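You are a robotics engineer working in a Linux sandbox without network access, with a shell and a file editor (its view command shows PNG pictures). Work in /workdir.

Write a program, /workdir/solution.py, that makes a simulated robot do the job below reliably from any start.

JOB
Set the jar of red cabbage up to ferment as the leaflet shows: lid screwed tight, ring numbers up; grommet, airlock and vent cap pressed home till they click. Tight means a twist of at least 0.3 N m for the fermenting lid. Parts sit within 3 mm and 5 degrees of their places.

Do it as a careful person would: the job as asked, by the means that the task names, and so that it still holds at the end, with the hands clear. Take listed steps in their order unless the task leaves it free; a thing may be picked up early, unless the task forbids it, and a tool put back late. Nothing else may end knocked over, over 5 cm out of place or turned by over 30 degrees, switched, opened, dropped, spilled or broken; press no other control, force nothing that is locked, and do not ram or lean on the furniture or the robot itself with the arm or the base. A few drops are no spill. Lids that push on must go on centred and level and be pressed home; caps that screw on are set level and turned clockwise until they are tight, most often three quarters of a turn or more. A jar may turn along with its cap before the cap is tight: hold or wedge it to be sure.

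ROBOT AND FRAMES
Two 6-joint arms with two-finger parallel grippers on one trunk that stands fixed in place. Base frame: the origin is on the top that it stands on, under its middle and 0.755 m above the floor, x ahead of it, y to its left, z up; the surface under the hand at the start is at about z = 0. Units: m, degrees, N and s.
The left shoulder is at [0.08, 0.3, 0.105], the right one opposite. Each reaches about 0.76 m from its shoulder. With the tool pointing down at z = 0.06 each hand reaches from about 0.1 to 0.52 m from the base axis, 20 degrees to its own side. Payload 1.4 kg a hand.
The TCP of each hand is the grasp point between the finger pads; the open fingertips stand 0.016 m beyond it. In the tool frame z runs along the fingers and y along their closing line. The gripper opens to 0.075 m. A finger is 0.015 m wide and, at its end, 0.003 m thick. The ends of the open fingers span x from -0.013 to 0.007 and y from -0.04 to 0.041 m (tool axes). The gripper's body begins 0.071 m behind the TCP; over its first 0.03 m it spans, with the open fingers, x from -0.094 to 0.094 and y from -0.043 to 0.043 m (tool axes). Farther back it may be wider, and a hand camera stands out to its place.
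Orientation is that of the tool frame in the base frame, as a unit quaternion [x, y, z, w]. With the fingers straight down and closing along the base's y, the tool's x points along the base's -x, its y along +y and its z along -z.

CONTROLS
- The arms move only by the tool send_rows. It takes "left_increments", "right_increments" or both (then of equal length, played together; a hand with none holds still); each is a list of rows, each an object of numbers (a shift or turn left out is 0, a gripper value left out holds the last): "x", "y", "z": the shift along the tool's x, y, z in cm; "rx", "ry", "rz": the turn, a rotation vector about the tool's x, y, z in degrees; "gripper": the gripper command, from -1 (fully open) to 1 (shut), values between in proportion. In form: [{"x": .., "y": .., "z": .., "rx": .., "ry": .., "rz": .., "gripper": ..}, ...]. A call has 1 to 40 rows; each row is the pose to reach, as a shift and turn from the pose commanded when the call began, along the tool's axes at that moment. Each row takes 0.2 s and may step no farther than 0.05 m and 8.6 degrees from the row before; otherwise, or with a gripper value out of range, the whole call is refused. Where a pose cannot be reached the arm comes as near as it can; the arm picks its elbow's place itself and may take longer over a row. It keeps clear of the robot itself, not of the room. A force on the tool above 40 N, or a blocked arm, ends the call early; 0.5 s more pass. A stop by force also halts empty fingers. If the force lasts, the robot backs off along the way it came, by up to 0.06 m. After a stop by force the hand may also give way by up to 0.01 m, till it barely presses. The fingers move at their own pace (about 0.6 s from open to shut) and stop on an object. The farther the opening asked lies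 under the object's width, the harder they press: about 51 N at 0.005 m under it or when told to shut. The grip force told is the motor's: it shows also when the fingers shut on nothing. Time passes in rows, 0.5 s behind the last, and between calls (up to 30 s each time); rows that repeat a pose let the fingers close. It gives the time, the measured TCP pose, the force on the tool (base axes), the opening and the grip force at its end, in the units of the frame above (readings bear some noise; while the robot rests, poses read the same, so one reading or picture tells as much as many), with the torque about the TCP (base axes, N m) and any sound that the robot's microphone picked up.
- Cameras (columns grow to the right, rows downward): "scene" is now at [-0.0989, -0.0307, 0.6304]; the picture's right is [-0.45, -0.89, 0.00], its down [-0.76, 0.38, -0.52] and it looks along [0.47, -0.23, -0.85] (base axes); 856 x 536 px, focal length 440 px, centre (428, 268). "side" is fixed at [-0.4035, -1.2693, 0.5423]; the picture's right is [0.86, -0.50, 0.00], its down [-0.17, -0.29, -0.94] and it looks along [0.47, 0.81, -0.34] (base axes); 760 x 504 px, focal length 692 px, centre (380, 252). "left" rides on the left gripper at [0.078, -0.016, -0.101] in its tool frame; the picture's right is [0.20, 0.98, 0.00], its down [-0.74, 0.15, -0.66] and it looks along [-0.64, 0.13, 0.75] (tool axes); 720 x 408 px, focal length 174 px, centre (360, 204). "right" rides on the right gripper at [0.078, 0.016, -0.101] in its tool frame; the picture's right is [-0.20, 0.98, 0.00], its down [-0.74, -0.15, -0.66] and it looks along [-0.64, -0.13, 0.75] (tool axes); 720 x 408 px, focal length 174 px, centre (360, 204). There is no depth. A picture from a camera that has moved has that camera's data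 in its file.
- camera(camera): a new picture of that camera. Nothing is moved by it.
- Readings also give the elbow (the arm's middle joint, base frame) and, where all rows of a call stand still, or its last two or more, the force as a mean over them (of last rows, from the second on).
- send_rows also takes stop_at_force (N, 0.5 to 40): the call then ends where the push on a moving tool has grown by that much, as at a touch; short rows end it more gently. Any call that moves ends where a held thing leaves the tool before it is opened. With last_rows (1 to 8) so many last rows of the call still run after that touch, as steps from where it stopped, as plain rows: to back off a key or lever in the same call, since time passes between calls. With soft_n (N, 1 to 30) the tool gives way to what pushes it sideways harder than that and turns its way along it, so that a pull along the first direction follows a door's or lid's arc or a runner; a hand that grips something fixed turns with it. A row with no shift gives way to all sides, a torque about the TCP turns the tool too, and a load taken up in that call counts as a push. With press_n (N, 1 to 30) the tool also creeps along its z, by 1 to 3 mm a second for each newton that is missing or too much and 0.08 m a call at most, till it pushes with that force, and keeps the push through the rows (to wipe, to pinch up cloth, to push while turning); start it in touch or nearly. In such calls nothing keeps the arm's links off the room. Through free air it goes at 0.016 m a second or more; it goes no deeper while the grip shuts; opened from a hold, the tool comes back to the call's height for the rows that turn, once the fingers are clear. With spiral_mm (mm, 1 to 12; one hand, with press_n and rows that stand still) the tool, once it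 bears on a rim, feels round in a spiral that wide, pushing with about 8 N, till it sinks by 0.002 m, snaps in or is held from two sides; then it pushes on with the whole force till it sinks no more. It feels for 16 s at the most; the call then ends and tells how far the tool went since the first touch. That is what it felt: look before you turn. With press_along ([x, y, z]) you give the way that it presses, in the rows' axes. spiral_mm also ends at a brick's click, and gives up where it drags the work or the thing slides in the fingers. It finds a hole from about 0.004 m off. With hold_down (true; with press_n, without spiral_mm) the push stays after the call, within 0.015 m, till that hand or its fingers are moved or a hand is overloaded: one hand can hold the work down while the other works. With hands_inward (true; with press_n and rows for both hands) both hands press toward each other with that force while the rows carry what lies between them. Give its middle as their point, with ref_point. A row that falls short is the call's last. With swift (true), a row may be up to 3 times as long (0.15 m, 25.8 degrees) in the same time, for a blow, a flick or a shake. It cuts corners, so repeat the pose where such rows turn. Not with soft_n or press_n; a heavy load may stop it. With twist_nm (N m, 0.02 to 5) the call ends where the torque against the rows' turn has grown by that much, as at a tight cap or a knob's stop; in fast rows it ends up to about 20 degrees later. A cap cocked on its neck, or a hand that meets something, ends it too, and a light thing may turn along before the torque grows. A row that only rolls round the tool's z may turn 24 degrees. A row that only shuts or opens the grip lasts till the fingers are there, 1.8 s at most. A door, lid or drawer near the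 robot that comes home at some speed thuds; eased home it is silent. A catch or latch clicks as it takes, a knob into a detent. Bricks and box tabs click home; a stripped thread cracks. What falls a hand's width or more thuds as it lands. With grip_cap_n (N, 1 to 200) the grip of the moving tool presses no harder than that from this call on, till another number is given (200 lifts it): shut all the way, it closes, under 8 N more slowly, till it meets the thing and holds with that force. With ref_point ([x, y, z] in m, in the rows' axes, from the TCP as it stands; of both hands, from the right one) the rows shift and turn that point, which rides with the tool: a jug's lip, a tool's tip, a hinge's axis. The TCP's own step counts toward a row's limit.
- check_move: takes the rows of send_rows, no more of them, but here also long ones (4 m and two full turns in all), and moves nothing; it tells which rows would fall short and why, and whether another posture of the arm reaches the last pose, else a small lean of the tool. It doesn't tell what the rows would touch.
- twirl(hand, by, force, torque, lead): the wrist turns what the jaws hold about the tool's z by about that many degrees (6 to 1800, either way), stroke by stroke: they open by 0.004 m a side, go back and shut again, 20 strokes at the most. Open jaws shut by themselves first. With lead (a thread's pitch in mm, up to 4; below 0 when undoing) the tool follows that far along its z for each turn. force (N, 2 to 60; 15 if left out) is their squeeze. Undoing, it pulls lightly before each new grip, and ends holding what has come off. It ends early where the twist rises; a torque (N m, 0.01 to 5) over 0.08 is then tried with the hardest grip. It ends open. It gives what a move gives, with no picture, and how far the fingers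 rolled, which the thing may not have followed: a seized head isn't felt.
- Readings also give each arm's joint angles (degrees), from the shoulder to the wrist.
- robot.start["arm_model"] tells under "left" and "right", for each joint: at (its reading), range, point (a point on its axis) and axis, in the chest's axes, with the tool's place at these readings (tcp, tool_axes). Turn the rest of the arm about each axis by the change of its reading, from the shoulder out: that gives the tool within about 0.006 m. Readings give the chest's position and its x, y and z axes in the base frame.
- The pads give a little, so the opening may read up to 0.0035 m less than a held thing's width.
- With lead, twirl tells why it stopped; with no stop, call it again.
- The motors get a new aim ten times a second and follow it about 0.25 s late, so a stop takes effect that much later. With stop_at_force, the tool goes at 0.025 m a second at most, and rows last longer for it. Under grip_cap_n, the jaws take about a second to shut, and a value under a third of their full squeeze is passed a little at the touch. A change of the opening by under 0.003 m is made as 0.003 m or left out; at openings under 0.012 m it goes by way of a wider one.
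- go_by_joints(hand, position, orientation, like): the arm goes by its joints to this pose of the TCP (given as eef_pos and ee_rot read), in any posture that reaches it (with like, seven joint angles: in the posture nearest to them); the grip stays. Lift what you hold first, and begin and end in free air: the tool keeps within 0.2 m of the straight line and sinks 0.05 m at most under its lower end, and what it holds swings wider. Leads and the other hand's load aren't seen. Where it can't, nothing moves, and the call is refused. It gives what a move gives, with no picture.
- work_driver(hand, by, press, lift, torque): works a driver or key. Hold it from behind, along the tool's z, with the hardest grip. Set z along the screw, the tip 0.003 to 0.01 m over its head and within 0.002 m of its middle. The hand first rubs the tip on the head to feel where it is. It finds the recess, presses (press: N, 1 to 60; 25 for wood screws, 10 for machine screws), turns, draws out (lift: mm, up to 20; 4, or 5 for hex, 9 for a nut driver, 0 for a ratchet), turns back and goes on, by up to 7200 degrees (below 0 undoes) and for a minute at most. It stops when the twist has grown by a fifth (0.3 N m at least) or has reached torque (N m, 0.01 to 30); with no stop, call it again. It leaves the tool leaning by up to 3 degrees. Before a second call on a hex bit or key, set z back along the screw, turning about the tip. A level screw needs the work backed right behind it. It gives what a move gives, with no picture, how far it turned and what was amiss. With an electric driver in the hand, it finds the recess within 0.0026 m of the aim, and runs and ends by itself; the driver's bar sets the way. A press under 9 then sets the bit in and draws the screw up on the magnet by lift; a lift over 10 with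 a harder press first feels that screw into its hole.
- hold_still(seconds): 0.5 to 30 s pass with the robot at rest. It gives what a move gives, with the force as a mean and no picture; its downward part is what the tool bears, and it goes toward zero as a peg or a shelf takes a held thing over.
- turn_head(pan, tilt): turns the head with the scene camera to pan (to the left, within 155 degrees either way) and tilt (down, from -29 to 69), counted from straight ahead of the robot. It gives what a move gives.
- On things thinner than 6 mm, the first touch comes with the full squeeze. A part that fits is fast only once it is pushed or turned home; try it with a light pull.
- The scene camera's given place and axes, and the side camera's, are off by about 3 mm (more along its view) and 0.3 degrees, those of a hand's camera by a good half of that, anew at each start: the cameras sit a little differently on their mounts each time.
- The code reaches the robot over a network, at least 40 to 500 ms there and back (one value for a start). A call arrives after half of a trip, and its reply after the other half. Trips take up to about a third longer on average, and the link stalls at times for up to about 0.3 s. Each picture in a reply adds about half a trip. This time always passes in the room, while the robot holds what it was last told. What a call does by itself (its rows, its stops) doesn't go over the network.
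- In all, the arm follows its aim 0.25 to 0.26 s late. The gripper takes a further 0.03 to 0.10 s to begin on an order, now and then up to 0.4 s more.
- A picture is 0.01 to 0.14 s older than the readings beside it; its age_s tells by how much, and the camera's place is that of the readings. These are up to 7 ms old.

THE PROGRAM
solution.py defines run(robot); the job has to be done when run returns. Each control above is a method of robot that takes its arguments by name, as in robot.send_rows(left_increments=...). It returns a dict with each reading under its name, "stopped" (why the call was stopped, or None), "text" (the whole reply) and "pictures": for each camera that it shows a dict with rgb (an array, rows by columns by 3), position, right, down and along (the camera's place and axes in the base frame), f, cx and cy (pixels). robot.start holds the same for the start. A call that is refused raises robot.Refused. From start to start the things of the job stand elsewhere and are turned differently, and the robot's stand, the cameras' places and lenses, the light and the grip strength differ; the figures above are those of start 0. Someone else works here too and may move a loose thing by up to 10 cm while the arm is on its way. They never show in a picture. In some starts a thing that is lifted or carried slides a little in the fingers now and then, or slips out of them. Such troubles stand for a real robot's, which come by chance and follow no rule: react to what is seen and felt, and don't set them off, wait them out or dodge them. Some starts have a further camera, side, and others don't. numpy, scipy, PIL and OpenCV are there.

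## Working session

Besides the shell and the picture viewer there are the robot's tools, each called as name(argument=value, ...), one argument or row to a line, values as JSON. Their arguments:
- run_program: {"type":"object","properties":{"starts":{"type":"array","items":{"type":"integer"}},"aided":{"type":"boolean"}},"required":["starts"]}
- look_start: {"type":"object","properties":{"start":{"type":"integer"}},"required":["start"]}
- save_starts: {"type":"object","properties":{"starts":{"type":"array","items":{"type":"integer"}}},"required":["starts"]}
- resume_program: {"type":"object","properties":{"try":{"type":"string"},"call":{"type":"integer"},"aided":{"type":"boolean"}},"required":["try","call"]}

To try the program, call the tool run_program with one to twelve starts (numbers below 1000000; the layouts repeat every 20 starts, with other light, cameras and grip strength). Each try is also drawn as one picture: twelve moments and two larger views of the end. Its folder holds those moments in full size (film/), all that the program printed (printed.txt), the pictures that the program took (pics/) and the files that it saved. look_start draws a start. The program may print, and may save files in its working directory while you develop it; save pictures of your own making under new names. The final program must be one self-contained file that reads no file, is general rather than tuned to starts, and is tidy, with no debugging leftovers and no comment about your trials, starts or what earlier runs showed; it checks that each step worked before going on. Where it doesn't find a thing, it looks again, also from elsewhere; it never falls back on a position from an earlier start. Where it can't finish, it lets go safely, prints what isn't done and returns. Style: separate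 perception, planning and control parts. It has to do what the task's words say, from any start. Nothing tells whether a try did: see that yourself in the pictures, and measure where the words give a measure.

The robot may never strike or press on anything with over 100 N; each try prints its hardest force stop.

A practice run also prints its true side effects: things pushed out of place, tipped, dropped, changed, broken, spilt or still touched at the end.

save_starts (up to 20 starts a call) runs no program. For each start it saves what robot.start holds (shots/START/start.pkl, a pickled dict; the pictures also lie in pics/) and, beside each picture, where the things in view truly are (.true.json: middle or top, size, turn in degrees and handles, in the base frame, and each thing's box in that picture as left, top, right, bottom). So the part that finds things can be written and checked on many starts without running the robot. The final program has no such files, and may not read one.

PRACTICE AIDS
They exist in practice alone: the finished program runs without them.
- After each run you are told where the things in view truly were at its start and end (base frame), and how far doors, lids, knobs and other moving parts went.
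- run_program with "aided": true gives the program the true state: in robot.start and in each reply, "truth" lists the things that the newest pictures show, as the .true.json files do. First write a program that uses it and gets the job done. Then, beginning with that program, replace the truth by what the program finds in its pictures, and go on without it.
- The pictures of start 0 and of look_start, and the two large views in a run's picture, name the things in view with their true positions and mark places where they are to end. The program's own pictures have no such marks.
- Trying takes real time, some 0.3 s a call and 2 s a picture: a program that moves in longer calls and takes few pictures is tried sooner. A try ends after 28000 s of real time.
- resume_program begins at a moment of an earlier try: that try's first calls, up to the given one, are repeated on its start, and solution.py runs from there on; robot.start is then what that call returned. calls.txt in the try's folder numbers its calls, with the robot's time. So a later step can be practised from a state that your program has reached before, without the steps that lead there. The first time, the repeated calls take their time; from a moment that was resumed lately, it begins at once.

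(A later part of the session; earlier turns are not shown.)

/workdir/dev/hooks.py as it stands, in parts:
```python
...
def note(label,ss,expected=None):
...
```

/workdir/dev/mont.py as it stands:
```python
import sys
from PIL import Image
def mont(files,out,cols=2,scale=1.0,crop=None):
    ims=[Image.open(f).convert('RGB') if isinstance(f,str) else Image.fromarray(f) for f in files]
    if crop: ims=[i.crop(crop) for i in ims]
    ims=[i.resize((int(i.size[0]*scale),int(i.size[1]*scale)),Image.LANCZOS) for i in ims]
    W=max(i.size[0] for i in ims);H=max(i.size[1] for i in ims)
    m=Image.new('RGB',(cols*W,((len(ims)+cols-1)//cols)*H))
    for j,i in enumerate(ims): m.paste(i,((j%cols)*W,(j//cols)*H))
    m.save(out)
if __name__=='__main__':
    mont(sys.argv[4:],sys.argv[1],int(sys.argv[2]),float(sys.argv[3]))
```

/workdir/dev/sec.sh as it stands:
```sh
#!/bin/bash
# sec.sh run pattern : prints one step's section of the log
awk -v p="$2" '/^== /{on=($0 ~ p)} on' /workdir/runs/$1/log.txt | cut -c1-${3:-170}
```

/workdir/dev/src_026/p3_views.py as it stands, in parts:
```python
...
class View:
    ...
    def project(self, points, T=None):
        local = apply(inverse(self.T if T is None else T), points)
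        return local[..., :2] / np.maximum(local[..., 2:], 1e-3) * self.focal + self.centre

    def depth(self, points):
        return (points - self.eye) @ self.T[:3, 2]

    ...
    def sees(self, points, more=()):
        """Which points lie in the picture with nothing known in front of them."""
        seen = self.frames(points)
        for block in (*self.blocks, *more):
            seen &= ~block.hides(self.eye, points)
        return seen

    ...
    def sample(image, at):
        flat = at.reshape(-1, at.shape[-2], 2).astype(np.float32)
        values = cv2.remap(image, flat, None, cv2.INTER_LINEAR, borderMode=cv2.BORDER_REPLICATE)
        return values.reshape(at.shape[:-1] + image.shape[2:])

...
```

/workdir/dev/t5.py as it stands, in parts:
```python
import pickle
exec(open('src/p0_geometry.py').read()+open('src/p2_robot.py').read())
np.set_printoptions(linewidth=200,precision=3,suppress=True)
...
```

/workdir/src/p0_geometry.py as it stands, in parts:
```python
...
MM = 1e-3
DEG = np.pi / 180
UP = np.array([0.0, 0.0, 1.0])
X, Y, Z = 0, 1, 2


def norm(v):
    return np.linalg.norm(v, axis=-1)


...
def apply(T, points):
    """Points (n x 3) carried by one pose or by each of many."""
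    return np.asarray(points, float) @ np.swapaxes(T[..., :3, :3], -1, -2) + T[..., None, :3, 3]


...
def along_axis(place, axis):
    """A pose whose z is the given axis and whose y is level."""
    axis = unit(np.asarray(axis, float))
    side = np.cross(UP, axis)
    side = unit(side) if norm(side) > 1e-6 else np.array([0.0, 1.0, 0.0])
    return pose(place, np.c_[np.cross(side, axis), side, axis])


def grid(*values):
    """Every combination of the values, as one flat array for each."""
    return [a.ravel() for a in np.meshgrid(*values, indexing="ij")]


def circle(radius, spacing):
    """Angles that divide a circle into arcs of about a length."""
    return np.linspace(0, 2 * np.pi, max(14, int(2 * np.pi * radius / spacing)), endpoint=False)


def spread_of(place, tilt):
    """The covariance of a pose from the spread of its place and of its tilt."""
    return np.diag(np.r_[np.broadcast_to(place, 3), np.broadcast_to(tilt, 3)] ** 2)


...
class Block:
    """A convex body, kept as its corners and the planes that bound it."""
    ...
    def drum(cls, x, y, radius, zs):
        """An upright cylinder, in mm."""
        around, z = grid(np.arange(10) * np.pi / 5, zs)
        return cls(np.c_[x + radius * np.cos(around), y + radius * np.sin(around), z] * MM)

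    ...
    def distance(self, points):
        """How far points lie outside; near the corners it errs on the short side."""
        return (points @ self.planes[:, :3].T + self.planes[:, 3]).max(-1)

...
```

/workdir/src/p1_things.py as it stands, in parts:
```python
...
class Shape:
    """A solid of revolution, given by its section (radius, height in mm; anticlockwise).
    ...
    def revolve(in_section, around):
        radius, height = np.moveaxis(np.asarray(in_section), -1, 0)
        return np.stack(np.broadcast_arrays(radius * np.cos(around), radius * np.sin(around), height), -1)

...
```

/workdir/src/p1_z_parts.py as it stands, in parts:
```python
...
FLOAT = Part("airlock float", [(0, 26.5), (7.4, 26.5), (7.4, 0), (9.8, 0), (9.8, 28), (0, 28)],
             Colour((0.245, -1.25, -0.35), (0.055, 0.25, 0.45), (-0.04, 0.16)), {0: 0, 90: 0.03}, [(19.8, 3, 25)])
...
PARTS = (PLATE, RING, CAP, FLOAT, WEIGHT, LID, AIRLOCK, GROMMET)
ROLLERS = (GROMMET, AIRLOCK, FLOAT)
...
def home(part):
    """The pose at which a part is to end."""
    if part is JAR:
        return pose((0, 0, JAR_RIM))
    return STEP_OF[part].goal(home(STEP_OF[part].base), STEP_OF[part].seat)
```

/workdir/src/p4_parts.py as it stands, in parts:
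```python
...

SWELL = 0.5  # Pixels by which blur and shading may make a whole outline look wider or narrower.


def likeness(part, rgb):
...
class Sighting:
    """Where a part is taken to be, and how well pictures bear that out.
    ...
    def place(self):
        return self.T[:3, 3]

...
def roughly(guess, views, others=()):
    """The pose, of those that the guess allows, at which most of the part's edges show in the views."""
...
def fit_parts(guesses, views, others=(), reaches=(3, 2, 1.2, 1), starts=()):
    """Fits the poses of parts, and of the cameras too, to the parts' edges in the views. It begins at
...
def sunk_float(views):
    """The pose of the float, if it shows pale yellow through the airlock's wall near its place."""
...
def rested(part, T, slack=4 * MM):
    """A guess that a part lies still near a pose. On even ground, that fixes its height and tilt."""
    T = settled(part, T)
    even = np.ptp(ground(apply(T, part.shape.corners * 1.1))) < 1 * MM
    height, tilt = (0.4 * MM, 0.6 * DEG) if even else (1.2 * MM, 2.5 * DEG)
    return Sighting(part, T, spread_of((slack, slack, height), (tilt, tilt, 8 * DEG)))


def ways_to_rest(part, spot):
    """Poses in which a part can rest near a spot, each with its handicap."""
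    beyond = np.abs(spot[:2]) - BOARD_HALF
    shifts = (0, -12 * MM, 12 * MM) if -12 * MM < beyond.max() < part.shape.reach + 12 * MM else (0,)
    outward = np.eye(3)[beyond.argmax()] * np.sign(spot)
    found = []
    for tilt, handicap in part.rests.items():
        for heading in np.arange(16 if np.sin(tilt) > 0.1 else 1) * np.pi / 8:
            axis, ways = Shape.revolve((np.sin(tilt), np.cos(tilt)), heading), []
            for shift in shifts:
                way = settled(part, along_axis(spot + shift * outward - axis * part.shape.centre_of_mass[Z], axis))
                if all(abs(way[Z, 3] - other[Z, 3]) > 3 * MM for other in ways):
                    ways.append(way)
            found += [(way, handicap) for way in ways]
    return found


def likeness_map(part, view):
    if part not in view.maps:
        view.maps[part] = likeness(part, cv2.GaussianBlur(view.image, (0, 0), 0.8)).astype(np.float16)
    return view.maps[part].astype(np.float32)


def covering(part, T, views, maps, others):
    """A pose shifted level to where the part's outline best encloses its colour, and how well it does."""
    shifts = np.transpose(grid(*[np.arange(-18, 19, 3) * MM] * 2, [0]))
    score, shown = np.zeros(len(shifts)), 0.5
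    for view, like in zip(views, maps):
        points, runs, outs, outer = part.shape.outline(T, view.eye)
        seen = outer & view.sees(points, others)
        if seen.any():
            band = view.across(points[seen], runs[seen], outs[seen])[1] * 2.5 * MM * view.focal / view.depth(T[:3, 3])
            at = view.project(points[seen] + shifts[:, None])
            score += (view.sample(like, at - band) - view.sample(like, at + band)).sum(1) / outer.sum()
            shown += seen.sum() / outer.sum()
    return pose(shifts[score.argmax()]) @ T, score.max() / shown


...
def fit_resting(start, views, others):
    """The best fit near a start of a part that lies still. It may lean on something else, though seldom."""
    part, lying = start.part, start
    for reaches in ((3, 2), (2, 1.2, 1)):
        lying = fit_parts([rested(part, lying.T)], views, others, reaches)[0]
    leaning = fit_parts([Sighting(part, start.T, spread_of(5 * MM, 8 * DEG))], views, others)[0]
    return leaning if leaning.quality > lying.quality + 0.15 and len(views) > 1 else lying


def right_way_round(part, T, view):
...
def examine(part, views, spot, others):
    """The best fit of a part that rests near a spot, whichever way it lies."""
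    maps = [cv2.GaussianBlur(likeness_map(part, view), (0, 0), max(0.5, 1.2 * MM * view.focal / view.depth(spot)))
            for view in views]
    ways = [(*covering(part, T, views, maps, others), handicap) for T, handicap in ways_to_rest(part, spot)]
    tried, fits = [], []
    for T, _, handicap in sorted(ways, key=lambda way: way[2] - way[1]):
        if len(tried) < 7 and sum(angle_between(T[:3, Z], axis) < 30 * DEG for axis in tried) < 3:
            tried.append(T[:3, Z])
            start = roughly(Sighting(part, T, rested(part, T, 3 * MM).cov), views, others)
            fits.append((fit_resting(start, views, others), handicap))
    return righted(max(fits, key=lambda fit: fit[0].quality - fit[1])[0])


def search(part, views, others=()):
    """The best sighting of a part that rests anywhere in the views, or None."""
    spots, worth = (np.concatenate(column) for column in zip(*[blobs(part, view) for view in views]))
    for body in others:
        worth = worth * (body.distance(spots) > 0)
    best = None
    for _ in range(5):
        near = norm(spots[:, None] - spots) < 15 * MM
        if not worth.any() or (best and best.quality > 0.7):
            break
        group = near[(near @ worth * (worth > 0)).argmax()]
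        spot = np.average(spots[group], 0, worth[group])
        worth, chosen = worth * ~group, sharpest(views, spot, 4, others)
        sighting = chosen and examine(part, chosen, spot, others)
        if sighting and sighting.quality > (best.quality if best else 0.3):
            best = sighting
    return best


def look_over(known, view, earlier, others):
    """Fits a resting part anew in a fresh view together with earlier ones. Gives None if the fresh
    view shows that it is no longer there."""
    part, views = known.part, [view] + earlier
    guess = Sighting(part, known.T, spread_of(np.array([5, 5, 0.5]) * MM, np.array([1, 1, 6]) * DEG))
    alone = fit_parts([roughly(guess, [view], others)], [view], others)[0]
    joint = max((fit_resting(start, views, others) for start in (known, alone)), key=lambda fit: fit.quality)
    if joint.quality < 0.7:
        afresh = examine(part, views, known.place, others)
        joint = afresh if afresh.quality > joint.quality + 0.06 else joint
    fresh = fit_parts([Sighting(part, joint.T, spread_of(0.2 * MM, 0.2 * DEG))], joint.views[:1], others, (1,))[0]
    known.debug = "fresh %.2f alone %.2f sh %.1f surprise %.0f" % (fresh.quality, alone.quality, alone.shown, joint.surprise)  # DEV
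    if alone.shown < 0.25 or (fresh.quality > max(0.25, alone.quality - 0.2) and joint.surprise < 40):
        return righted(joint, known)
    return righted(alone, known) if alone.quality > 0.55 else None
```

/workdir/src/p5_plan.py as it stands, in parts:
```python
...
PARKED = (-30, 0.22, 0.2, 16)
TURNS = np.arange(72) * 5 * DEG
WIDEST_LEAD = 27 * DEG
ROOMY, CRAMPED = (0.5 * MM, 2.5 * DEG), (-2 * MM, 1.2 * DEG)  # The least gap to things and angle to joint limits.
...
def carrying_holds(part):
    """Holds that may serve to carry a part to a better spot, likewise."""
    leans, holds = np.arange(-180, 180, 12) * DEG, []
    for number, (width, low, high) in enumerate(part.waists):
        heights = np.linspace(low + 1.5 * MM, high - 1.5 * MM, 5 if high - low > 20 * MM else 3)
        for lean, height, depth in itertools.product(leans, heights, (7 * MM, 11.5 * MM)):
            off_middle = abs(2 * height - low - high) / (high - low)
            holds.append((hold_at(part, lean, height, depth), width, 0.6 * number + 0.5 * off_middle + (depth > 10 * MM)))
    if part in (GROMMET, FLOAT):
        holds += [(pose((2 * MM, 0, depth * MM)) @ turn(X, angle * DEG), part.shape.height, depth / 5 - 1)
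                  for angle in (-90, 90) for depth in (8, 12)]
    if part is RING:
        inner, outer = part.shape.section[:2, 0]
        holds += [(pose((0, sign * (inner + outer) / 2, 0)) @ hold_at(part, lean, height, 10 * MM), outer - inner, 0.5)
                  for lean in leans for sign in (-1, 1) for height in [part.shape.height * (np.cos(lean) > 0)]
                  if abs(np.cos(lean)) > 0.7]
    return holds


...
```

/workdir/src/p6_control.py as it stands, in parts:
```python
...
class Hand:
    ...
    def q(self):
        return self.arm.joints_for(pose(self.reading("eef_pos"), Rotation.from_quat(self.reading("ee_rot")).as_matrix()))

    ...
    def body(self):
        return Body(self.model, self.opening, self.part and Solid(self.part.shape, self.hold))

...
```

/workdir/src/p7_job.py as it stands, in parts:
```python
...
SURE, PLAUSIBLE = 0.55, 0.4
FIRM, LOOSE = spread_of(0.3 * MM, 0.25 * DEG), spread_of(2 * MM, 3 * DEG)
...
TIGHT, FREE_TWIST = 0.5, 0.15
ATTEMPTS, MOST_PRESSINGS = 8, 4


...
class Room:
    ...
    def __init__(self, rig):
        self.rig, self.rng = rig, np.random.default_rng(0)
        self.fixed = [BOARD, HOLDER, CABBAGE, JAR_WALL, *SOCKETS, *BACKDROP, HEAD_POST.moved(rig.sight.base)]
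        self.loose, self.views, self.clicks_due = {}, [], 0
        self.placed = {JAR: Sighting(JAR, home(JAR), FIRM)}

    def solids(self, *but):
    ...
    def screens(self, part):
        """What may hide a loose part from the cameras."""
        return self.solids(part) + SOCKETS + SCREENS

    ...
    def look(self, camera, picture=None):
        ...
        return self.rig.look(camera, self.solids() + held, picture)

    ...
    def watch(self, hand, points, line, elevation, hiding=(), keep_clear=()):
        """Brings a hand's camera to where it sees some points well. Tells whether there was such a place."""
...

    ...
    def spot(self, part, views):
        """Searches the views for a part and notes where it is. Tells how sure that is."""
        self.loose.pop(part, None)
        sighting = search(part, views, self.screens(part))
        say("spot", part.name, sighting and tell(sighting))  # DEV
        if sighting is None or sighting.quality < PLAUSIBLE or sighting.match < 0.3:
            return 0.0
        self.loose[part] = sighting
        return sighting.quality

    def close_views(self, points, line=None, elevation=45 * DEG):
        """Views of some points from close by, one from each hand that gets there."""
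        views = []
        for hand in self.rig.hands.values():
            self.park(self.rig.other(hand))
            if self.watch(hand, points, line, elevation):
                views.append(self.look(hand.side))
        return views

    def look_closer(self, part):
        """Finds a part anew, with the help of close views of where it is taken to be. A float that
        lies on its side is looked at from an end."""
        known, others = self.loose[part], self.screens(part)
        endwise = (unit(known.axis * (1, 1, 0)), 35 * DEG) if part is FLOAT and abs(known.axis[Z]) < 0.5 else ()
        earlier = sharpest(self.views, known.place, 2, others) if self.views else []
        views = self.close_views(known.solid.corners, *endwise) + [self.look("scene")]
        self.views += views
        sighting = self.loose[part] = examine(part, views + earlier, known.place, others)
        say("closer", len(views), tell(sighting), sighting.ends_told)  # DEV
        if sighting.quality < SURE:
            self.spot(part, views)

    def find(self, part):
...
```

```bash
cd /workdir; dev/sec.sh 025_start46 grommet 170 | grep -v "^       \|merits" | head -40; grep -h "measure" runs/02[5-7]*/log.txt | grep moved | python3 -c "
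import sys,re,numpy as np
for l in sys.stdin:
    m=np.array([float(x) for x in re.findall(r'moved \[(.*)\]',l)[0].split()])
    if np.abs(m[:3]).max()>3.5 or np.abs(m[3:]).max()>5: print(l.strip()[:190])
" | head -40
```

```text
== grommet t=385 resume at 235 cpu 35
grasp plan_transfer right lean 95 cost 6.5
  look c241 pics [83, 69] grommet q0.83 (m0.82 s0.84 sh2.0) at [133.6 -86.5  10.9] tilt 87.8 | true [134. -87.  11.] tilt 90
  look c243 pics [84, 83] grommet q0.80 (m0.86 s0.76 sh2.0) at [133.5 -86.3  10.7] tilt 89.5 | true [134. -87.  11.] tilt 90
  at grasp [ 0.55  0.28 -1.47 -0.11 -0.16 -0.21]
  look c245 pics [85, 83, 84] grommet q0.77 (m0.80 s0.75 sh3.0) at [133.9 -86.2  10.2] tilt 88.4 | true [134. -87.  11.] tilt 90
  at grasp [-0.43  0.4  -0.54 -0.23  0.77 -0.85]
  closed 17.2 force 8.2
  watcher left
  measure c252 pics [86, 87] grommet q0.42 (m0.28 s0.52 sh1.5) at [ -3.2  -3.6 203.2] tilt 5.1 | true [ -2.  -4. 203.] tilt 3 moved [-0.9  -0.02 -0.96 -4.19  3.57]
  offset [-2.57 -4.1  73.39] entry 49.0 tilt 5.1
STOPPED stopped in row 6 (right hand): the held thing left the tool; the commanded pose is now the measured one
  key stopped in row 6 (right hand) the held thing left the tool; the commanded pose is now the measured one
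TROUBLE stopped in row 6 (right hand): the held thing left the tool; the commanded pose is now the measured one true [  2.   0. 177.] tilt 52
  LOST grommet
spot grommet None
  pic 101 left fit 0.00
  pic 107 right fit 0.00
spot grommet grommet q0.43 (m0.06 s0.67 sh2.0) at [ -62.9 -202.4   20.5] tilt 82.0 | true [  2.   0. 177.] tilt 48
grasp plan_transfer right lean 95 cost 9.5
  look c302 pics [110] grommet q0.23 (m0.08 s0.33 sh1.0) at [ -62.6 -207.2   20.9] tilt 92.4 | true [  2.   0. 177.] tilt 48
spot grommet grommet q0.33 (m0.18 s0.42 sh1.5) at [-119.4 -238.4   24.3] tilt 93.8 | true [  2.   0. 177.] tilt 48
spot grommet None
  pic 125 left fit 0.00
  pic 131 right fit 0.00
spot grommet grommet q0.40 (m0.06 s0.63 sh2.0) at [ -61.7 -206.6   21.9] tilt 91.7 | true [  2.   0. 177.] tilt 48
spot grommet grommet q0.31 (m0.07 s0.47 sh1.8) at [  49.9 -131.5   24.7] tilt 89.8 | true [  2.   0. 177.] tilt 48
spot grommet grommet q0.39 (m0.13 s0.56 sh1.0) at [ -59.  -203.9   20.7] tilt 91.3 | true [  2.   0. 177.] tilt 48
  pic 150 left fit 0.00
  pic 156 right fit 0.00
spot grommet grommet q0.41 (m0.04 s0.65 sh2.0) at [ -63.1 -202.1   21.8] tilt 84.9 | true [  2.   0. 177.] tilt 48
grasp plan_shifting left lean 120 cost 5.0
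  look c398 pics [159] grommet q0.17 (m0.06 s0.25 sh1.0) at [ -64.3 -207.8   22.6] tilt 79.4 | true [  2.   0. 177.] tilt 48
spot grommet None
spot grommet None
  pic 174 left fit 0.00
  pic 180 right fit 0.00
spot grommet grommet q0.38 (m0.17 s0.52 sh2.3) at [ -55.8 -205.    20.7] tilt 88.3 | true [  2.   0. 177.] tilt 48
TROUBLE the grommet is nowhere to be seen true [  2.   0. 177.] tilt 48
spot grommet grommet q0.34 (m0.18 s0.45 sh3.0) at [-215.3   -8.     9.2] tilt 89.0 | true [  2.   0. 177.] tilt 48
measure c394 pics [125, 126] float q0.75 (m0.75 s0.76 sh1.6) at [ -1.    0.3 282.7] tilt 1.4 | true [ -1.   1. 283.] tilt 2 moved [-4.57 -1.44  1.84 -1.43 -0.45]
measure c407 pics [129, 130] float q0.54 (m0.48 s0.63 sh0.9) at [ -3.1   2.4 239.6] tilt 11.8 | true [ -3.   2. 242.] tilt 2 moved [-1.71 -1.19 -2.36  2.12  9.69]
measure c306 pics [100, 101] grommet q0.45 (m0.30 s0.54 sh1.4) at [ -2.6  -3.  208.8] tilt 10.6 | true [ -3.  -1. 209.] tilt 6 moved [-3.56  0.24  1.45 -5.2   9.33]
measure c441 pics [142, 143] float q0.79 (m0.74 s0.82 sh1.4) at [ -3.3  -3.5 286.5] tilt 2.6 | true [ -3.  -2. 287.] tilt 2 moved [-3.48 -0.95  3.51  1.44 -0.76]
measure c455 pics [149, 150] float q0.75 (m0.77 s0.73 sh1.6) at [ -2.1  -5.  282.6] tilt 2.8 | true [ -2.  -5. 283.] tilt 5 moved [-4.88 -2.41  1.85 -1.87  1.55]
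measure c461 pics [151, 152] float q0.81 (m0.78 s0.83 sh1.4) at [ -0.1   0.3 259. ] tilt 5.1 | true [  0.   1. 258.] tilt 4 moved [-0.44  0.24  0.16 -5.74 -2.21]
measure c305 pics [96, 97] airlock q0.76 (m0.62 s0.86 sh1.6) at [  0.2  10.1 245.8] tilt 7.6 | true [  0.  10. 246.] tilt 8 moved [10.19  1.18  0.96 -0.28 -7.89]
measure c356 pics [113, 114] float q0.78 (m0.70 s0.83 sh1.1) at [ -0.2   0.9 259.6] tilt 2.6 | true [ -1.   2. 259.] tilt 1 moved [-3.72  0.39  0.78 -2.6   2.08]
measure c380 pics [123, 124] float q0.57 (m0.55 s0.84 sh0.6) at [ -0.4   1.6 241.8] tilt 8.0 | true [ -2.   0. 243.] tilt 4 moved [-1.02  1.83  0.33  8.18  1.61]
measure c235 pics [77, 78] grommet q0.44 (m0.41 s0.46 sh1.3) at [  7.7   5.6 204. ] tilt 2.4 | true [  7.   4. 204.] tilt 1 moved [ 7.53  1.43 -0.36 -0.12 -2.28]
measure c295 pics [94, 95] airlock q0.73 (m0.68 s0.77 sh1.3) at [ -3.   -2.7 247.6] tilt 1.6 | true [ -4.  -3. 248.] tilt 1 moved [-3.77 -0.15  3.99  1.14  1.09]
measure c379 pics [124, 125] cap q0.70 (m0.49 s0.85 sh1.7) at [  0.5  -0.4 272.6] tilt 5.7 | true [  0.   0. 273.] tilt 6 moved [-0.42 -0.58  1.4   1.19  5.46]
measure c354 pics [111, 112] float q0.78 (m0.77 s0.78 sh1.5) at [ -0.7  -0.  285.5] tilt 1.3 | true [ -1.   0. 286.] tilt 1 moved [-3.67 -0.46  0.65  0.08 -0.74]
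measure c349 pics [109, 110] float q0.73 (m0.68 s0.76 sh1.6) at [  0.2  -3.2 287.4] tilt 2.2 | true [  0.  -4. 288.] tilt 1 moved [-2.53 -0.64  3.8  -1.98 -0.62]
measure c390 pics [124, 125] cap q0.67 (m0.54 s0.76 sh1.7) at [ -1.5  -4.9 277.3] tilt 5.1 | true [ -2.  -4. 278.] tilt 2 moved [-6.3  -1.62  2.87  4.27  2.79]
measure c402 pics [127, 128] float q0.76 (m0.73 s0.78 sh1.6) at [ -0.1  -2.4 285.3] tilt 1.8 | true [  0.  -3. 286.] tilt 2 moved [-4.43 -1.49  1.89  1.11 -0.58]
measure c345 pics [105, 106] float q0.80 (m0.74 s0.85 sh1.4) at [ -2.8  -2.3 284.9] tilt 0.3 | true [ -2.  -2. 285.] tilt 1 moved [-1.84 -0.81  5.33  0.28 -0.15]
measure c372 pics [118, 119] float q0.76 (m0.76 s0.76 sh1.6) at [ -0.3  -3.7 283.8] tilt 0.8 | true [  0.  -3. 283.] tilt 1 moved [-3.62 -1.54  0.81 -0.6   1.46]
measure c249 pics [83, 84] grommet q0.67 (m0.49 s0.78 sh1.0) at [  1.1  -0.8 171.4] tilt 4.1 | true [  0.   0. 172.] tilt 2 moved [ 0.14 -1.3   0.3  -6.84 -0.1 ]
measure c333 pics [108, 109] float q0.77 (m0.72 s0.80 sh1.5) at [ -0.9  -3.9 288.9] tilt 0.8 | true [ -1.  -3. 289.] tilt 1 moved [-4.29 -0.27  3.09  0.24  0.13]
measure c231 pics [66, 67] ring q0.23 (m-0.06 s0.43 sh1.9) at [  7.1   6.9 202.6] tilt 9.6 | true [  6.   6. 216.] tilt 6 moved [ 2.4  -0.58  6.05  8.49 -6.52]
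measure c144 pics [57, 58] lid q0.69 (m0.63 s0.72 sh1.2) at [ -1.1  -0.2 151.1] tilt 0.5 | true [  0.   0. 150.] tilt 0 moved [-4.21  0.76 -0.59  0.59  0.49]
measure c172 pics [61, 62] lid q0.72 (m0.65 s0.77 sh1.2) at [ -0.8  -0.2 147.9] tilt 0.5 | true [  0.   0. 147.] tilt 0 moved [-4.4   0.33  0.32  0.13  0.08]
measure c218 pics [70, 71] ring q0.60 (m0.47 s0.68 sh1.8) at [ -0.2  -3.4 202.1] tilt 0.3 | true [  0.  -3. 202.] tilt 1 moved [-4.36 -1.28  1.16 -0.6   0.3 ]
measure c422 pics [133, 134] cap q0.67 (m0.60 s0.72 sh1.7) at [ -1.9  -5.  277.2] tilt 1.4 | true [ -1.  -5. 278.] tilt 1 moved [-5.04  0.18  3.91  0.4  -0.89]
measure c153 pics [55, 56] lid q0.71 (m0.64 s0.76 sh1.4) at [ -1.   -0.5 149.1] tilt 0.3 | true [  0.   0. 149.] tilt 0 moved [-3.78  0.55 -0.24  0.73  0.44]
measure c179 pics [64, 65] lid q0.67 (m0.61 s0.71 sh1.3) at [ -1.    0.1 151.6] tilt 0.8 | true [  0.   0. 150.] tilt 0 moved [-5.02  0.15 -0.64  0.79 -0.16]
measure c339 pics [105, 106] airlock q0.74 (m0.63 s0.81 sh1.6) at [ -2.   -0.6 246.3] tilt 0.6 | true [ -2.   0. 246.] tilt 0 moved [ 2.19 -0.61  3.75 -0.34  0.13]
measure c308 pics [105, 106] grommet q0.53 (m0.47 s0.57 sh1.3) at [  3.   -2.7 203.6] tilt 2.5 | true [  2.  -3. 204.] tilt 0 moved [ 3.74 -0.72 -1.21  2.36 -0.31]
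measure c37 pics [15, 16] plate q0.76 (m0.65 s0.83 sh1.6) at [  0.3   0.8 184.5] tilt 0.8 | true [  0.   1. 183.] tilt 1 moved [ 0.98  0.38  3.51 -0.24  0.03]
measure c167 pics [55, 56] lid q0.62 (m0.50 s0.70 sh1.3) at [ -1.7   0.1 149.8] tilt 0.2 | true [  0.   0. 149.] tilt 0 moved [-3.51  0.02  0.74  0.32 -0.26]
measure c257 pics [79, 80] grommet q0.46 (m0.40 s0.51 sh1.3) at [  6.4   1.3 204.6] tilt 3.1 | true [  7.   2. 205.] tilt 1 moved [ 6.13 -2.61  0.77  2.02  2.31]
measure c342 pics [109, 110] airlock q0.74 (m0.71 s0.75 sh1.2) at [ -0.4   0.2 203.7] tilt 1.0 | true [  0.   0. 204.] tilt 0 moved [ 4.45  1.7   2.2   1.33 -0.74]
measure c37 pics [15, 16] plate q0.60 (m0.61 s0.59 sh1.8) at [ -1.8  -2.5 186.6] tilt 0.9 | true [ -3.  -7. 186.] tilt 1 moved [-3.82  1.66  0.29  0.53 -0.03]
measure c139 pics [53, 54] lid q0.59 (m0.47 s0.67 sh1.2) at [ -1.2  -0.4 151.9] tilt 0.4 | true [  0.   0. 151.] tilt 0 moved [-4.34  0.63 -1.6   1.79 -0.41]
measure c152 pics [55, 56] lid q0.60 (m0.50 s0.67 sh1.2) at [ -1.2  -0.3 150.2] tilt 0.8 | true [  0.   0. 149.] tilt 0 moved [-3.71  1.39 -0.25  2.19 -0.33]
measure c178 pics [59, 60] lid q0.65 (m0.56 s0.70 sh1.3) at [ -1.   -0.3 147.2] tilt 0.3 | true [  0.   0. 147.] tilt 0 moved [-3.78  0.65  0.29  1.92  0.34]
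measure c245 pics [79, 80] grommet q0.38 (m0.23 s0.48 sh1.4) at [  4.1   2.2 205.3] tilt 1.1 | true [  4.   2. 205.] tilt 1 moved [ 3.82 -1.15  0.    0.87 -0.52]
```

```bash
cd /workdir; grep -l "ring q0.23" runs/*/log.txt; for d in runs/027_*; do echo -n "$(basename $d) "; dev/sec.sh $(basename $d) fermenting 200 | python3 -c "
import sys,re,numpy as np
S=[];cur=None;mv=[]
for l in sys.stdin:
    if 'turned' in l:
        o=[float(x) for x in re.findall(r'\[(.*?)\]',l)[0].split()]
        if cur is None: cur=[];S.append(cur)
        cur.append(o)
    elif 'measure' in l:
        if S: mv.append(re.findall(r'moved \[(.*)\]',l)[0].split()[:2])
        cur=None
print(*[f'{np.round(s[0][:2],1)}>{np.round(s[-1][:2],1)}' for s in S],mv)
"; done
```

```text
runs/026_start75/log.txt
027_start46 [-0.3 -0.4]>[2.6 0.2] [-0.2  0.5]>[2.  1.2] [0.6 1. ]>[3.3 1.7] [-0.2  0.9]>[3.2 2.6] [['-4.21', '0.76'], ['-3.33', '0.67'], ['-4.4', '0.33']]
027_start64 [-1.3  0.4]>[2.2 0.6] [-1.   1.2]>[1.9 1.7] [-0.4  0.8]>[1.4 1.9] [0.2 0.5]>[2.  0.5] [-0.8  1.1]>[-1.   1.2] [['-2.88', '1.27'], ['-3.17', '0.67'], ['-1.52', '0.5'], ['-2.24', '0.63']]
027_start69 [-0.4 -0.7]>[ 1.7 -1. ] [-0.3  1.1]>[ 2.2 -0.2] [0.7 1.4]>[3.2 0.1] [-0.7  0. ]>[ 0.8 -0.1] [['-2.5', '0.77'], ['-2.5', '0.77'], ['-2.12', '-0.18']]
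027_start74 [-0.3 -0.4]>[1.8 0.1] [-1.3  0.8]>[0.4 2.1] [-1.1  1.2]>[0.7 2.3] [-1.1  1.4]>[0.5 3.2] [['-2.73', '0.65'], ['-2.95', '0.04'], ['-3.33', '0.']]
027_start76 [ 0.3 -0.1]>[2.4 0.2] [0.1 1.3]>[2.4 1.7] [-0.1  1. ]>[3.2 1.9] [-0.1  0.8]>[1.4 1.2] [['-3.38', '0.53'], ['-3.78', '0.55'], ['-3.01', '0.79']]
027_start77 [-0.2 -0. ]>[ 3.5 -0.2] [0.2 0.4]>[3.1 2.1] [0.5 1.2]>[2.3 0.9] [0.2 1.4]>[3.4 1.5] [ 0.3 -0.2]>[ 0.3 -0.2] [['-5.02', '0.15'], ['-3.38', '0.67'], ['-3.11', '0.56'], ['-3.31', '0.42']]
027_start78 [-0.4 -0.1]>[ 1.4 -0.1] [0.5 0.9]>[1.7 0.6] [0.9 1.2]>[1.6 0.8] [0.6 1.1]>[1.2 0.3] [0.8 0.5]>[2.1 0.6] [['-2.17', '0.55'], ['-2.14', '0.75'], ['-1.46', '0.82'], ['-2.08', '0.41']]
027_start79 [-1.1 -0.7]>[ 0.8 -1.3] [-0.5  0.9]>[0.2 0.2] [-0.   1.5]>[1.4 0.9] [0.7 1.6]>[1.2 0.3] [['-1.23', '1.19'], ['0.11', '0.9'], ['-1.22', '-0.13']]
027_start88 [0.4 0.1]>[2.3 0. ] [-2.   0.4]>[0.7 0.8] [-2.1  0.2]>[0.3 0.9] [-1.5  0.6]>[0.4 0.4] [-0.3  1.1]>[-1.1  1.3] [['-3.23', '0.39'], ['-3.51', '0.02'], ['-1.19', '0.33'], ['-2.28', '0.92']]
027_start90 [-0.7 -0.3]>[-0.4 -1.1] [-1.  -0.5]>[-0.4 -0.3] [-1.6 -1.4]>[-0.3  0.1] [-0.1 -0.6]>[-1.2 -1.3] [['0.8', '0.78'], ['0.9', '0.14'], ['0.77', '0.09']]
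027_start92 [-0.3 -0.4]>[ 0.4 -1.4] [-0.3  0.1]>[0.8 0.8] [-0.2 -0.7]>[0.6 0.1] [-1.6 -1.2]>[-1.9 -0.2] [['-0.62', '0.85'], ['-2.49', '-0.12'], ['-2.1', '0.68']]
027_start95 [-0.4 -0.2]>[ 2.3 -0.1] [-0.7  0.6]>[1.6 0.6] [0.5 1.2]>[2.2 1.2] [0.4 1.3]>[2.4 0.8] [0.8 1.2]>[1.7 2.4] [['-4.34', '0.63'], ['-3.71', '1.39'], ['-2.66', '0.67'], ['-3.78', '0.65']]
```

```bash
cd /workdir; cat runs/02[67]*/log.txt | python3 -c "
import sys,re,numpy as np,collections
D=collections.defaultdict(list)
for l in sys.stdin:
    m=re.search(r'^ *(spot|look|closer|inspect|measure) .*?(\w+) q([\d.]+) \(m(-?[\d.]+) s([\d.]+) sh([\d.]+)\) at \[(.*?)\].*true \[(.*?)\]',l)
    if not m: continue
    a,b=[np.array([float(x) for x in m[i].split()]) for i in(7,8)]
    D[m[1],m[2],bool(np.linalg.norm(a-b)<8)].append((float(m[3]),float(m[4])))
for k in sorted(D):
    v=np.array(D[k]); print(k,len(v),'q',np.percentile(v[:,0],[0,10,50,100]).round(2),'m',np.percentile(v[:,1],[0,10,50,100]).round(2))
"; grep -B3 -A6 "ring q0.23" runs/026_start75/log.txt | cut -c1-170; cat dev/lib.py
```

```text
('closer', 'airlock', True) 2 q [0.6  0.61 0.63 0.66] m [0.56 0.57 0.6  0.63]
('closer', 'float', True) 4 q [0.8  0.8  0.84 0.92] m [0.77 0.78 0.8  0.95]
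('closer', 'grommet', True) 1 q [0.8 0.8 0.8 0.8] m [0.69 0.69 0.69 0.69]
('closer', 'ring', True) 2 q [0.8  0.8  0.8  0.81] m [0.72 0.72 0.72 0.72]
('closer', 'weight', True) 1 q [0.65 0.65 0.65 0.65] m [0.5 0.5 0.5 0.5]
('inspect', 'airlock', False) 1 q [0.59 0.59 0.59 0.59] m [0.4 0.4 0.4 0.4]
('inspect', 'airlock', True) 22 q [0.51 0.56 0.68 0.8 ] m [0.33 0.38 0.55 0.72]
('inspect', 'cap', True) 38 q [0.73 0.76 0.8  0.86] m [0.56 0.7  0.8  0.88]
('inspect', 'float', False) 19 q [0.12 0.14 0.22 0.34] m [-0.02 -0.    0.    0.19]
('inspect', 'grommet', True) 46 q [0.59 0.66 0.77 0.88] m [0.38 0.5  0.7  0.81]
('inspect', 'lid', True) 24 q [0.59 0.63 0.72 0.81] m [0.43 0.49 0.61 0.77]
('inspect', 'plate', True) 24 q [0.34 0.45 0.59 0.67] m [0.18 0.23 0.42 0.51]
('inspect', 'ring', True) 23 q [0.66 0.73 0.79 0.86] m [0.56 0.63 0.73 0.81]
('inspect', 'weight', True) 27 q [0.62 0.67 0.73 0.78] m [0.32 0.45 0.54 0.67]
('look', 'airlock', False) 6 q [0.08 0.09 0.5  0.55] m [-0.03 -0.02  0.39  0.47]
('look', 'airlock', True) 73 q [0.47 0.6  0.72 0.93] m [0.33 0.54 0.65 0.93]
('look', 'cap', False) 9 q [0.33 0.34 0.64 0.84] m [0.29 0.33 0.65 0.76]
('look', 'cap', True) 82 q [0.26 0.62 0.8  0.95] m [0.25 0.52 0.72 0.94]
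('look', 'float', False) 4 q [0.93 0.93 0.94 0.95] m [0.93 0.93 0.94 0.95]
('look', 'float', True) 65 q [0.67 0.73 0.86 0.95] m [0.6  0.72 0.82 0.95]
('look', 'grommet', False) 1 q [0.6 0.6 0.6 0.6] m [0.59 0.59 0.59 0.59]
('look', 'grommet', True) 74 q [0.55 0.65 0.77 0.89] m [0.35 0.47 0.67 0.88]
('look', 'lid', False) 1 q [0.1 0.1 0.1 0.1] m [0.02 0.02 0.02 0.02]
('look', 'lid', True) 72 q [0.69 0.75 0.86 0.93] m [0.73 0.81 0.89 0.98]
('look', 'plate', False) 1 q [0.06 0.06 0.06 0.06] m [0. 0. 0. 0.]
('look', 'plate', True) 72 q [0.67 0.8  0.87 0.95] m [0.66 0.78 0.89 0.98]
('look', 'ring', True) 83 q [0.57 0.74 0.81 0.9 ] m [0.52 0.67 0.76 0.91]
('look', 'weight', True) 81 q [0.41 0.65 0.79 0.93] m [0.21 0.5  0.65 0.87]
('measure', 'airlock', False) 4 q [0.46 0.47 0.48 0.54] m [0.21 0.22 0.26 0.34]
('measure', 'airlock', True) 84 q [0.44 0.57 0.66 0.85] m [0.23 0.43 0.57 0.77]
('measure', 'cap', True) 76 q [0.62 0.68 0.76 0.87] m [0.45 0.52 0.63 0.83]
('measure', 'float', True) 92 q [0.23 0.59 0.7  0.9 ] m [0.04 0.55 0.71 0.86]
('measure', 'grommet', True) 94 q [0.35 0.44 0.55 0.74] m [0.05 0.24 0.4  0.64]
('measure', 'lid', True) 176 q [0.47 0.6  0.69 0.86] m [0.35 0.47 0.58 0.84]
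('measure', 'plate', True) 120 q [0.27 0.44 0.62 0.89] m [0.05 0.21 0.46 0.85]
('measure', 'ring', False) 1 q [0.23 0.23 0.23 0.23] m [-0.06 -0.06 -0.06 -0.06]
('measure', 'ring', True) 92 q [0.5  0.57 0.66 0.78] m [0.4  0.43 0.53 0.71]
('measure', 'weight', True) 163 q [0.5  0.56 0.62 0.84] m [0.14 0.25 0.39 0.76]
('spot', 'airlock', False) 8 q [0.35 0.36 0.51 0.61] m [0.2  0.27 0.42 0.79]
('spot', 'airlock', True) 36 q [0.47 0.56 0.78 0.89] m [0.39 0.47 0.73 0.88]
('spot', 'cap', False) 6 q [0.43 0.45 0.61 0.84] m [0.29 0.3  0.44 0.76]
('spot', 'cap', True) 37 q [0.64 0.66 0.86 0.94] m [0.56 0.62 0.78 0.9 ]
('spot', 'float', False) 2 q [0.4  0.4  0.43 0.45] m [0.26 0.27 0.3  0.34]
('spot', 'float', True) 39 q [0.71 0.76 0.89 0.96] m [0.66 0.72 0.84 0.95]
('spot', 'grommet', True) 25 q [0.58 0.68 0.81 0.93] m [0.48 0.58 0.69 0.89]
('spot', 'lid', True) 25 q [0.8  0.87 0.9  0.93] m [0.79 0.85 0.92 0.97]
('spot', 'plate', True) 25 q [0.8  0.91 0.94 0.97] m [0.83 0.91 0.95 1.  ]
('spot', 'ring', True) 26 q [0.48 0.71 0.84 0.94] m [0.39 0.65 0.8  0.95]
('spot', 'weight', False) 1 q [0.71 0.71 0.71 0.71] m [0.62 0.62 0.62 0.62]
('spot', 'weight', True) 23 q [0.49 0.54 0.8  0.89] m [0.41 0.49 0.69 0.84]
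  closed 50.9 force 22.1
  watcher left
    merits [0.96 0.95 1.03]
  measure c231 pics [66, 67] ring q0.23 (m-0.06 s0.43 sh1.9) at [  7.1   6.9 202.6] tilt 9.6 | true [  6.   6. 216.] tilt 6 moved [ 2.4  -0.58  6.05  8.49 -6.52]
       lid s0.82 sh1.9 cam [-0.9  0.2 -0.3]
TROUBLE the day counter ring is not seen in the hand true [  6.   6. 216.] tilt 6
  setting down at [-40. 200.  17.] [-0. -0.  1.] cost 3.3
grasp plan_transfer right lean 25 cost 2.9
  look c243 pics [69] ring q0.81 (m0.86 s0.78 sh1.0) at [-41.3 201.2  16.9] tilt 0.5 | true [-42. 201.  17.] tilt 0
  look c245 pics [70, 69] ring q0.76 (m0.79 s0.74 sh2.0) at [-40.4 201.8  16.5] tilt 0.6 | true [-42. 201.  17.] tilt 0
import glob,pickle,json,sys,time,os
exec(''.join(open(f).read() for f in sorted(glob.glob('/workdir/src/p*.py'))))
sys.path.insert(0,'/workdir/dev')
from mont import mont
np.set_printoptions(linewidth=200,precision=3,suppress=True)
def rd(l,h): return pose(l[h+'_eef_pos'],Rotation.from_quat(l[h+'_ee_rot']).as_matrix())
def start(s): return pickle.load(open(f'/workdir/shots/{s%20}/start.pkl','rb'))
def truth0(s): return {t['name']:t for c in('side','left','right','scene') for t in json.load(open(f'/workdir/shots/{s%20}/pics/000_{c}.true.json'))['things']}
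def draw(v,curves=(),scale=1,crop=None,blocks=False,gamma=1):
    im=cv2.resize((np.clip(v.image/255,0,1)**gamma*255).astype(np.uint8),None,fx=scale,fy=scale,interpolation=cv2.INTER_CUBIC)
    if blocks:
        for b in v.blocks:
            if v.depth(b.corners).min()>0.005:
                cv2.polylines(im,[cv2.convexHull(np.clip((v.project(b.corners)+.5)*scale,-1e4,1e4).astype(np.int32))],True,(0,255,255),1)
    for P,col in curves:
        P=np.asarray(P)
        if len(P)==0: continue
        uv=v.project(P[v.depth(P)>0.01]) if P.shape[1]==3 else P
        for p in (uv+0.5)*scale-0.5:
            if np.abs(p).max()<1e4: cv2.circle(im,(int(round(p[0]*16)),int(round(p[1]*16))),10,col,-1,cv2.LINE_AA,4)
    if crop is not None:
        c=(np.array(crop)*scale).astype(int); im=cv2.copyMakeBorder(im,600,600,600,600,cv2.BORDER_CONSTANT)[c[1]+600:c[3]+600,c[0]+600:c[2]+600]
    return im
def filepic(path):
    from PIL import Image
    d=json.load(open(path[:-4]+'.json')); d['rgb']=np.array(Image.open(path).convert('RGB')); return d
def load(run):
    f=open(f'/workdir/runs/{run}/log.pkl','rb'); L=[]
    while True:
        try: e=pickle.load(f)
        except Exception: break
        e['pic']['rgb']=cv2.imdecode(e['pic']['rgb'],1); L.append(e)
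    return L
def replay(run,upto=None):
    """views of a logged run, localised anew"""
    st=pickle.load(open(f'/workdir/runs/{run}/start.pkl','rb')); L=load(run)[:upto]
    arms={h:Arm(st['arm_model'][h],np.array([0,0,.105])) for h in SIDES}
    S=Sight(arms,{c:filepic(f'/workdir/runs/{run}/pics/000_{c}.png') for c in SIDES}); S.anchor(filepic(f'/workdir/runs/{run}/pics/000_scene.png')); V=[]
    for e in L:
        J={h:arms[h].joints_for(rd(e['last'],h)) for h in SIDES}
        v=S.view(e['cam'],e['pic'],J,{h:e['last'][h+'_grip_width'] for h in SIDES}); v.e=e; v.tag=e['tag']; v.run=run; V.append(v)
        v.tools={h:S.models[h].tool(J[h]) for h in SIDES}; del e['pic']
    return S,V
def tw(v,name):
    t=v.e['truth']; return np.array(t[name]['centre'])-np.r_[t['fermenting board']['centre'][:2],0]
RUNS=['014_start25','014_start32','014_start36','014_start29','014_start31','014_start22','009_start0']
```

```bash
cd /workdir; cp -r src dev/src_027; python3 - <<'EOF'
import re
def sub(path, old, new, count=1):
    s=open(path).read(); assert s.count(old)>=1, (path, old); assert count!=1 or s.count(old)==1,(path,old,s.count(old))
    open(path,'w').write(s.replace(old,new))
P4='src/p4_parts.py'; P5='src/p5_plan.py'; P7='src/p7_job.py'
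sub(P4,'''look wider or narrower.
''','''look wider or narrower.
ALOFT = 70 * MM  # A part whose middle is higher than this lies in or on the jar.
''')
sub(P4,'''def ways_to_rest(part, spot):
    """Poses in which a part can rest near a spot, each with its handicap."""
''','''def ways_to_rest(part, spot):
    """Poses in which a part can rest near a spot, each with its handicap. On the jar it may lie anyhow."""
    if spot[Z] > ALOFT:
        return [(along_axis(spot, Shape.revolve((np.sin(tilt), np.cos(tilt)), heading)), 0.02 * tilt)
                for tilt in TURNS[:37:6] for heading in (circle(1, 0.5) if np.sin(tilt) > 0.1 else [0])]
''')
sub(P4,'''    """A pose shifted level to where the part's outline best encloses its colour, and how well it does."""
    shifts = np.transpose(grid(*[np.arange(-18, 19, 3) * MM] * 2, [0]))
''','''    """A pose shifted to where the part's outline best encloses its colour, and how well it does."""
    steps = np.arange(-18, 19, 3) * MM
    shifts = np.transpose(grid(*[steps[3:-3]] * 3) if T[Z, 3] > ALOFT else grid(steps, steps, [0]))
''')
sub(P4,'''    part, lying = start.part, start
    for reaches in ((3, 2), (2, 1.2, 1)):
        lying = fit_parts([rested(part, lying.T)], views, others, reaches)[0]
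    leaning = fit_parts([Sighting(part, start.T, spread_of(5 * MM, 8 * DEG))], views, others)[0]
''','''    part, lying = start.part, start
    leaning = fit_parts([Sighting(part, start.T, spread_of(5 * MM, 8 * DEG))], views, others)[0]
    if start.place[Z] > ALOFT:
        return leaning
    for reaches in ((3, 2), (2, 1.2, 1)):
        lying = fit_parts([rested(part, lying.T)], views, others, reaches)[0]
''')
sub(P4,'''            start = roughly(Sighting(part, T, rested(part, T, 3 * MM).cov), views, others)
''','''            cov = spread_of(2.5 * MM, 10 * DEG) if spot[Z] > ALOFT else rested(part, T, 3 * MM).cov
            start = roughly(Sighting(part, T, cov), views, others)
''')
sub(P4,'''def look_over(known''','''def search_jar(part, views, others):
    """The best sighting of a part that has come to rest in or on the jar."""
    across, top = np.arange(-48, 49, 4) * MM, home(part)[Z, 3] + 55 * MM
    spots = np.transpose(grid(across, across, np.arange(95 * MM, top, 4 * MM)))
    spots = spots[(norm(spots[:, :2]) < 50 * MM) & np.all([body.distance(spots) > 0 for body in others], 0)]
    score = np.zeros(len(spots))
    for view in views:
        like, size = likeness_map(part, view), 0.4 * part.shape.reach * view.focal / view.depth(home(part)[:3, 3])
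        patches = cv2.GaussianBlur(like, (0, 0), size) - cv2.GaussianBlur(like, (0, 0), 3 * size)
        score += view.sample(patches, view.project(spots)[:, None])[:, 0] * view.sees(spots)
    sightings = []
    for _ in range(3):
        spot = spots[score.argmax()]
        score[norm(spots - spot) < 14 * MM] = -np.inf
        sightings.append(examine(part, views, spot, others))
    return max(sightings, key=lambda sighting: sighting.quality)


def look_over(known''')
sub('src/p0_geometry.py','''X, Y, Z = 0, 1, 2
''','''X, Y, Z = 0, 1, 2
TURNS = np.arange(72) * 5 * DEG
''')
sub(P5,'''TURNS = np.arange(72) * 5 * DEG
''','')
sub(P5,'''    """Holds that may serve to carry a part to a better spot, likewise."""
''','''    """Holds that may serve to carry a part to a better spot, likewise. A part that is put in from above
    is best held so that it can be stood upright."""
''')
sub(P5,'''                  if abs(np.cos(lean)) > 0.7]
    return holds
''','''                  if abs(np.cos(lean)) > 0.7]
    return [(hold, width, cost + 1.2 * (part not in ROLLERS and hold[Z, Z] > -0.55)) for hold, width, cost in holds]
''')

# ---- job
sub(P7,'''ATTEMPTS, MOST_PRESSINGS = 8, 4
''','''THREAD = 6 * MM  # How far the lid sinks while it is screwed on.
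ATTEMPTS, MOST_GRASPS, MOST_PRESSINGS = 8, 12, 4
''')
sub(P7,'''        self.loose, self.views, self.clicks_due = {}, [], 0
''','''        self.loose, self.views, self.clicks_due = {}, [], 0
        self.lookalikes = {part: [] for part in PARTS}
''')
sub(P7,'''        sighting = search(part, views, self.screens(part))
''','''        sighting = search(part, views, self.screens(part), self.lookalikes[part])
''')
sub(P4,'''def search(part, views, others=()):
    """The best sighting of a part that rests anywhere in the views, or None."""
''','''def search(part, views, others=(), ruled_out=()):
    """The best sighting of a part that rests anywhere on the table but at some spots, or None."""
''')
sub(P4,'''        worth = worth * (body.distance(spots) > 0)
''','''        worth = worth * (body.distance(spots) > 0)
    for spot in ruled_out:
        worth = worth * (norm(spots - spot) > 25 * MM)
''')
sub(P7,'''    def close_views(self, points, line=None, elevation=45 * DEG):
''','''    def close_views(self, points, line=None, elevation=45 * DEG, keep_clear=()):
''')
sub(P7,'''            if self.watch(hand, points, line, elevation):
''','''            if self.watch(hand, points, line, elevation, keep_clear=keep_clear):
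''')
sub(P7,'''        if sighting.quality < SURE:
            self.spot(part, views)
''','''        if sighting.quality < SURE and self.spot(part, views) < SURE and sighting.quality < PLAUSIBLE + 0.08:
            self.loose.pop(part, None)
            self.lookalikes[part].append(known.place)

    def look_on_jar(self, part):
        """Looks from close by whether a part has come to rest in or on the jar, and notes where."""
        self.loose.pop(part, None)
        above = Block.drum(0, 0, 50, (100, home(part)[Z, 3] / MM + 50))
        self.views = self.close_views(apply(home(part), part.shape.corners), None, 32 * DEG, [above]) + [self.look("scene")]
        sunk = sunk_float(self.views) if part is FLOAT else None
        sighting = search_jar(part, self.views, self.screens(part)) if sunk is None else Sighting(FLOAT, sunk, FIRM)
        note("on jar", [sighting])  # DEV
        if sunk is not None or (sighting.quality > PLAUSIBLE + 0.08 and sighting.match > 0.3):
            self.loose[part] = sighting
''')
EOF
grep -n "ROLLERS" src/*.py
```

```text
src/p1_z_parts.py:59:ROLLERS = (GROMMET, AIRLOCK, FLOAT)
src/p5_plan.py:209:    return [(hold, width, cost + 1.2 * (part not in ROLLERS and hold[Z, Z] > -0.55)) for hold, width, cost in holds]
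```

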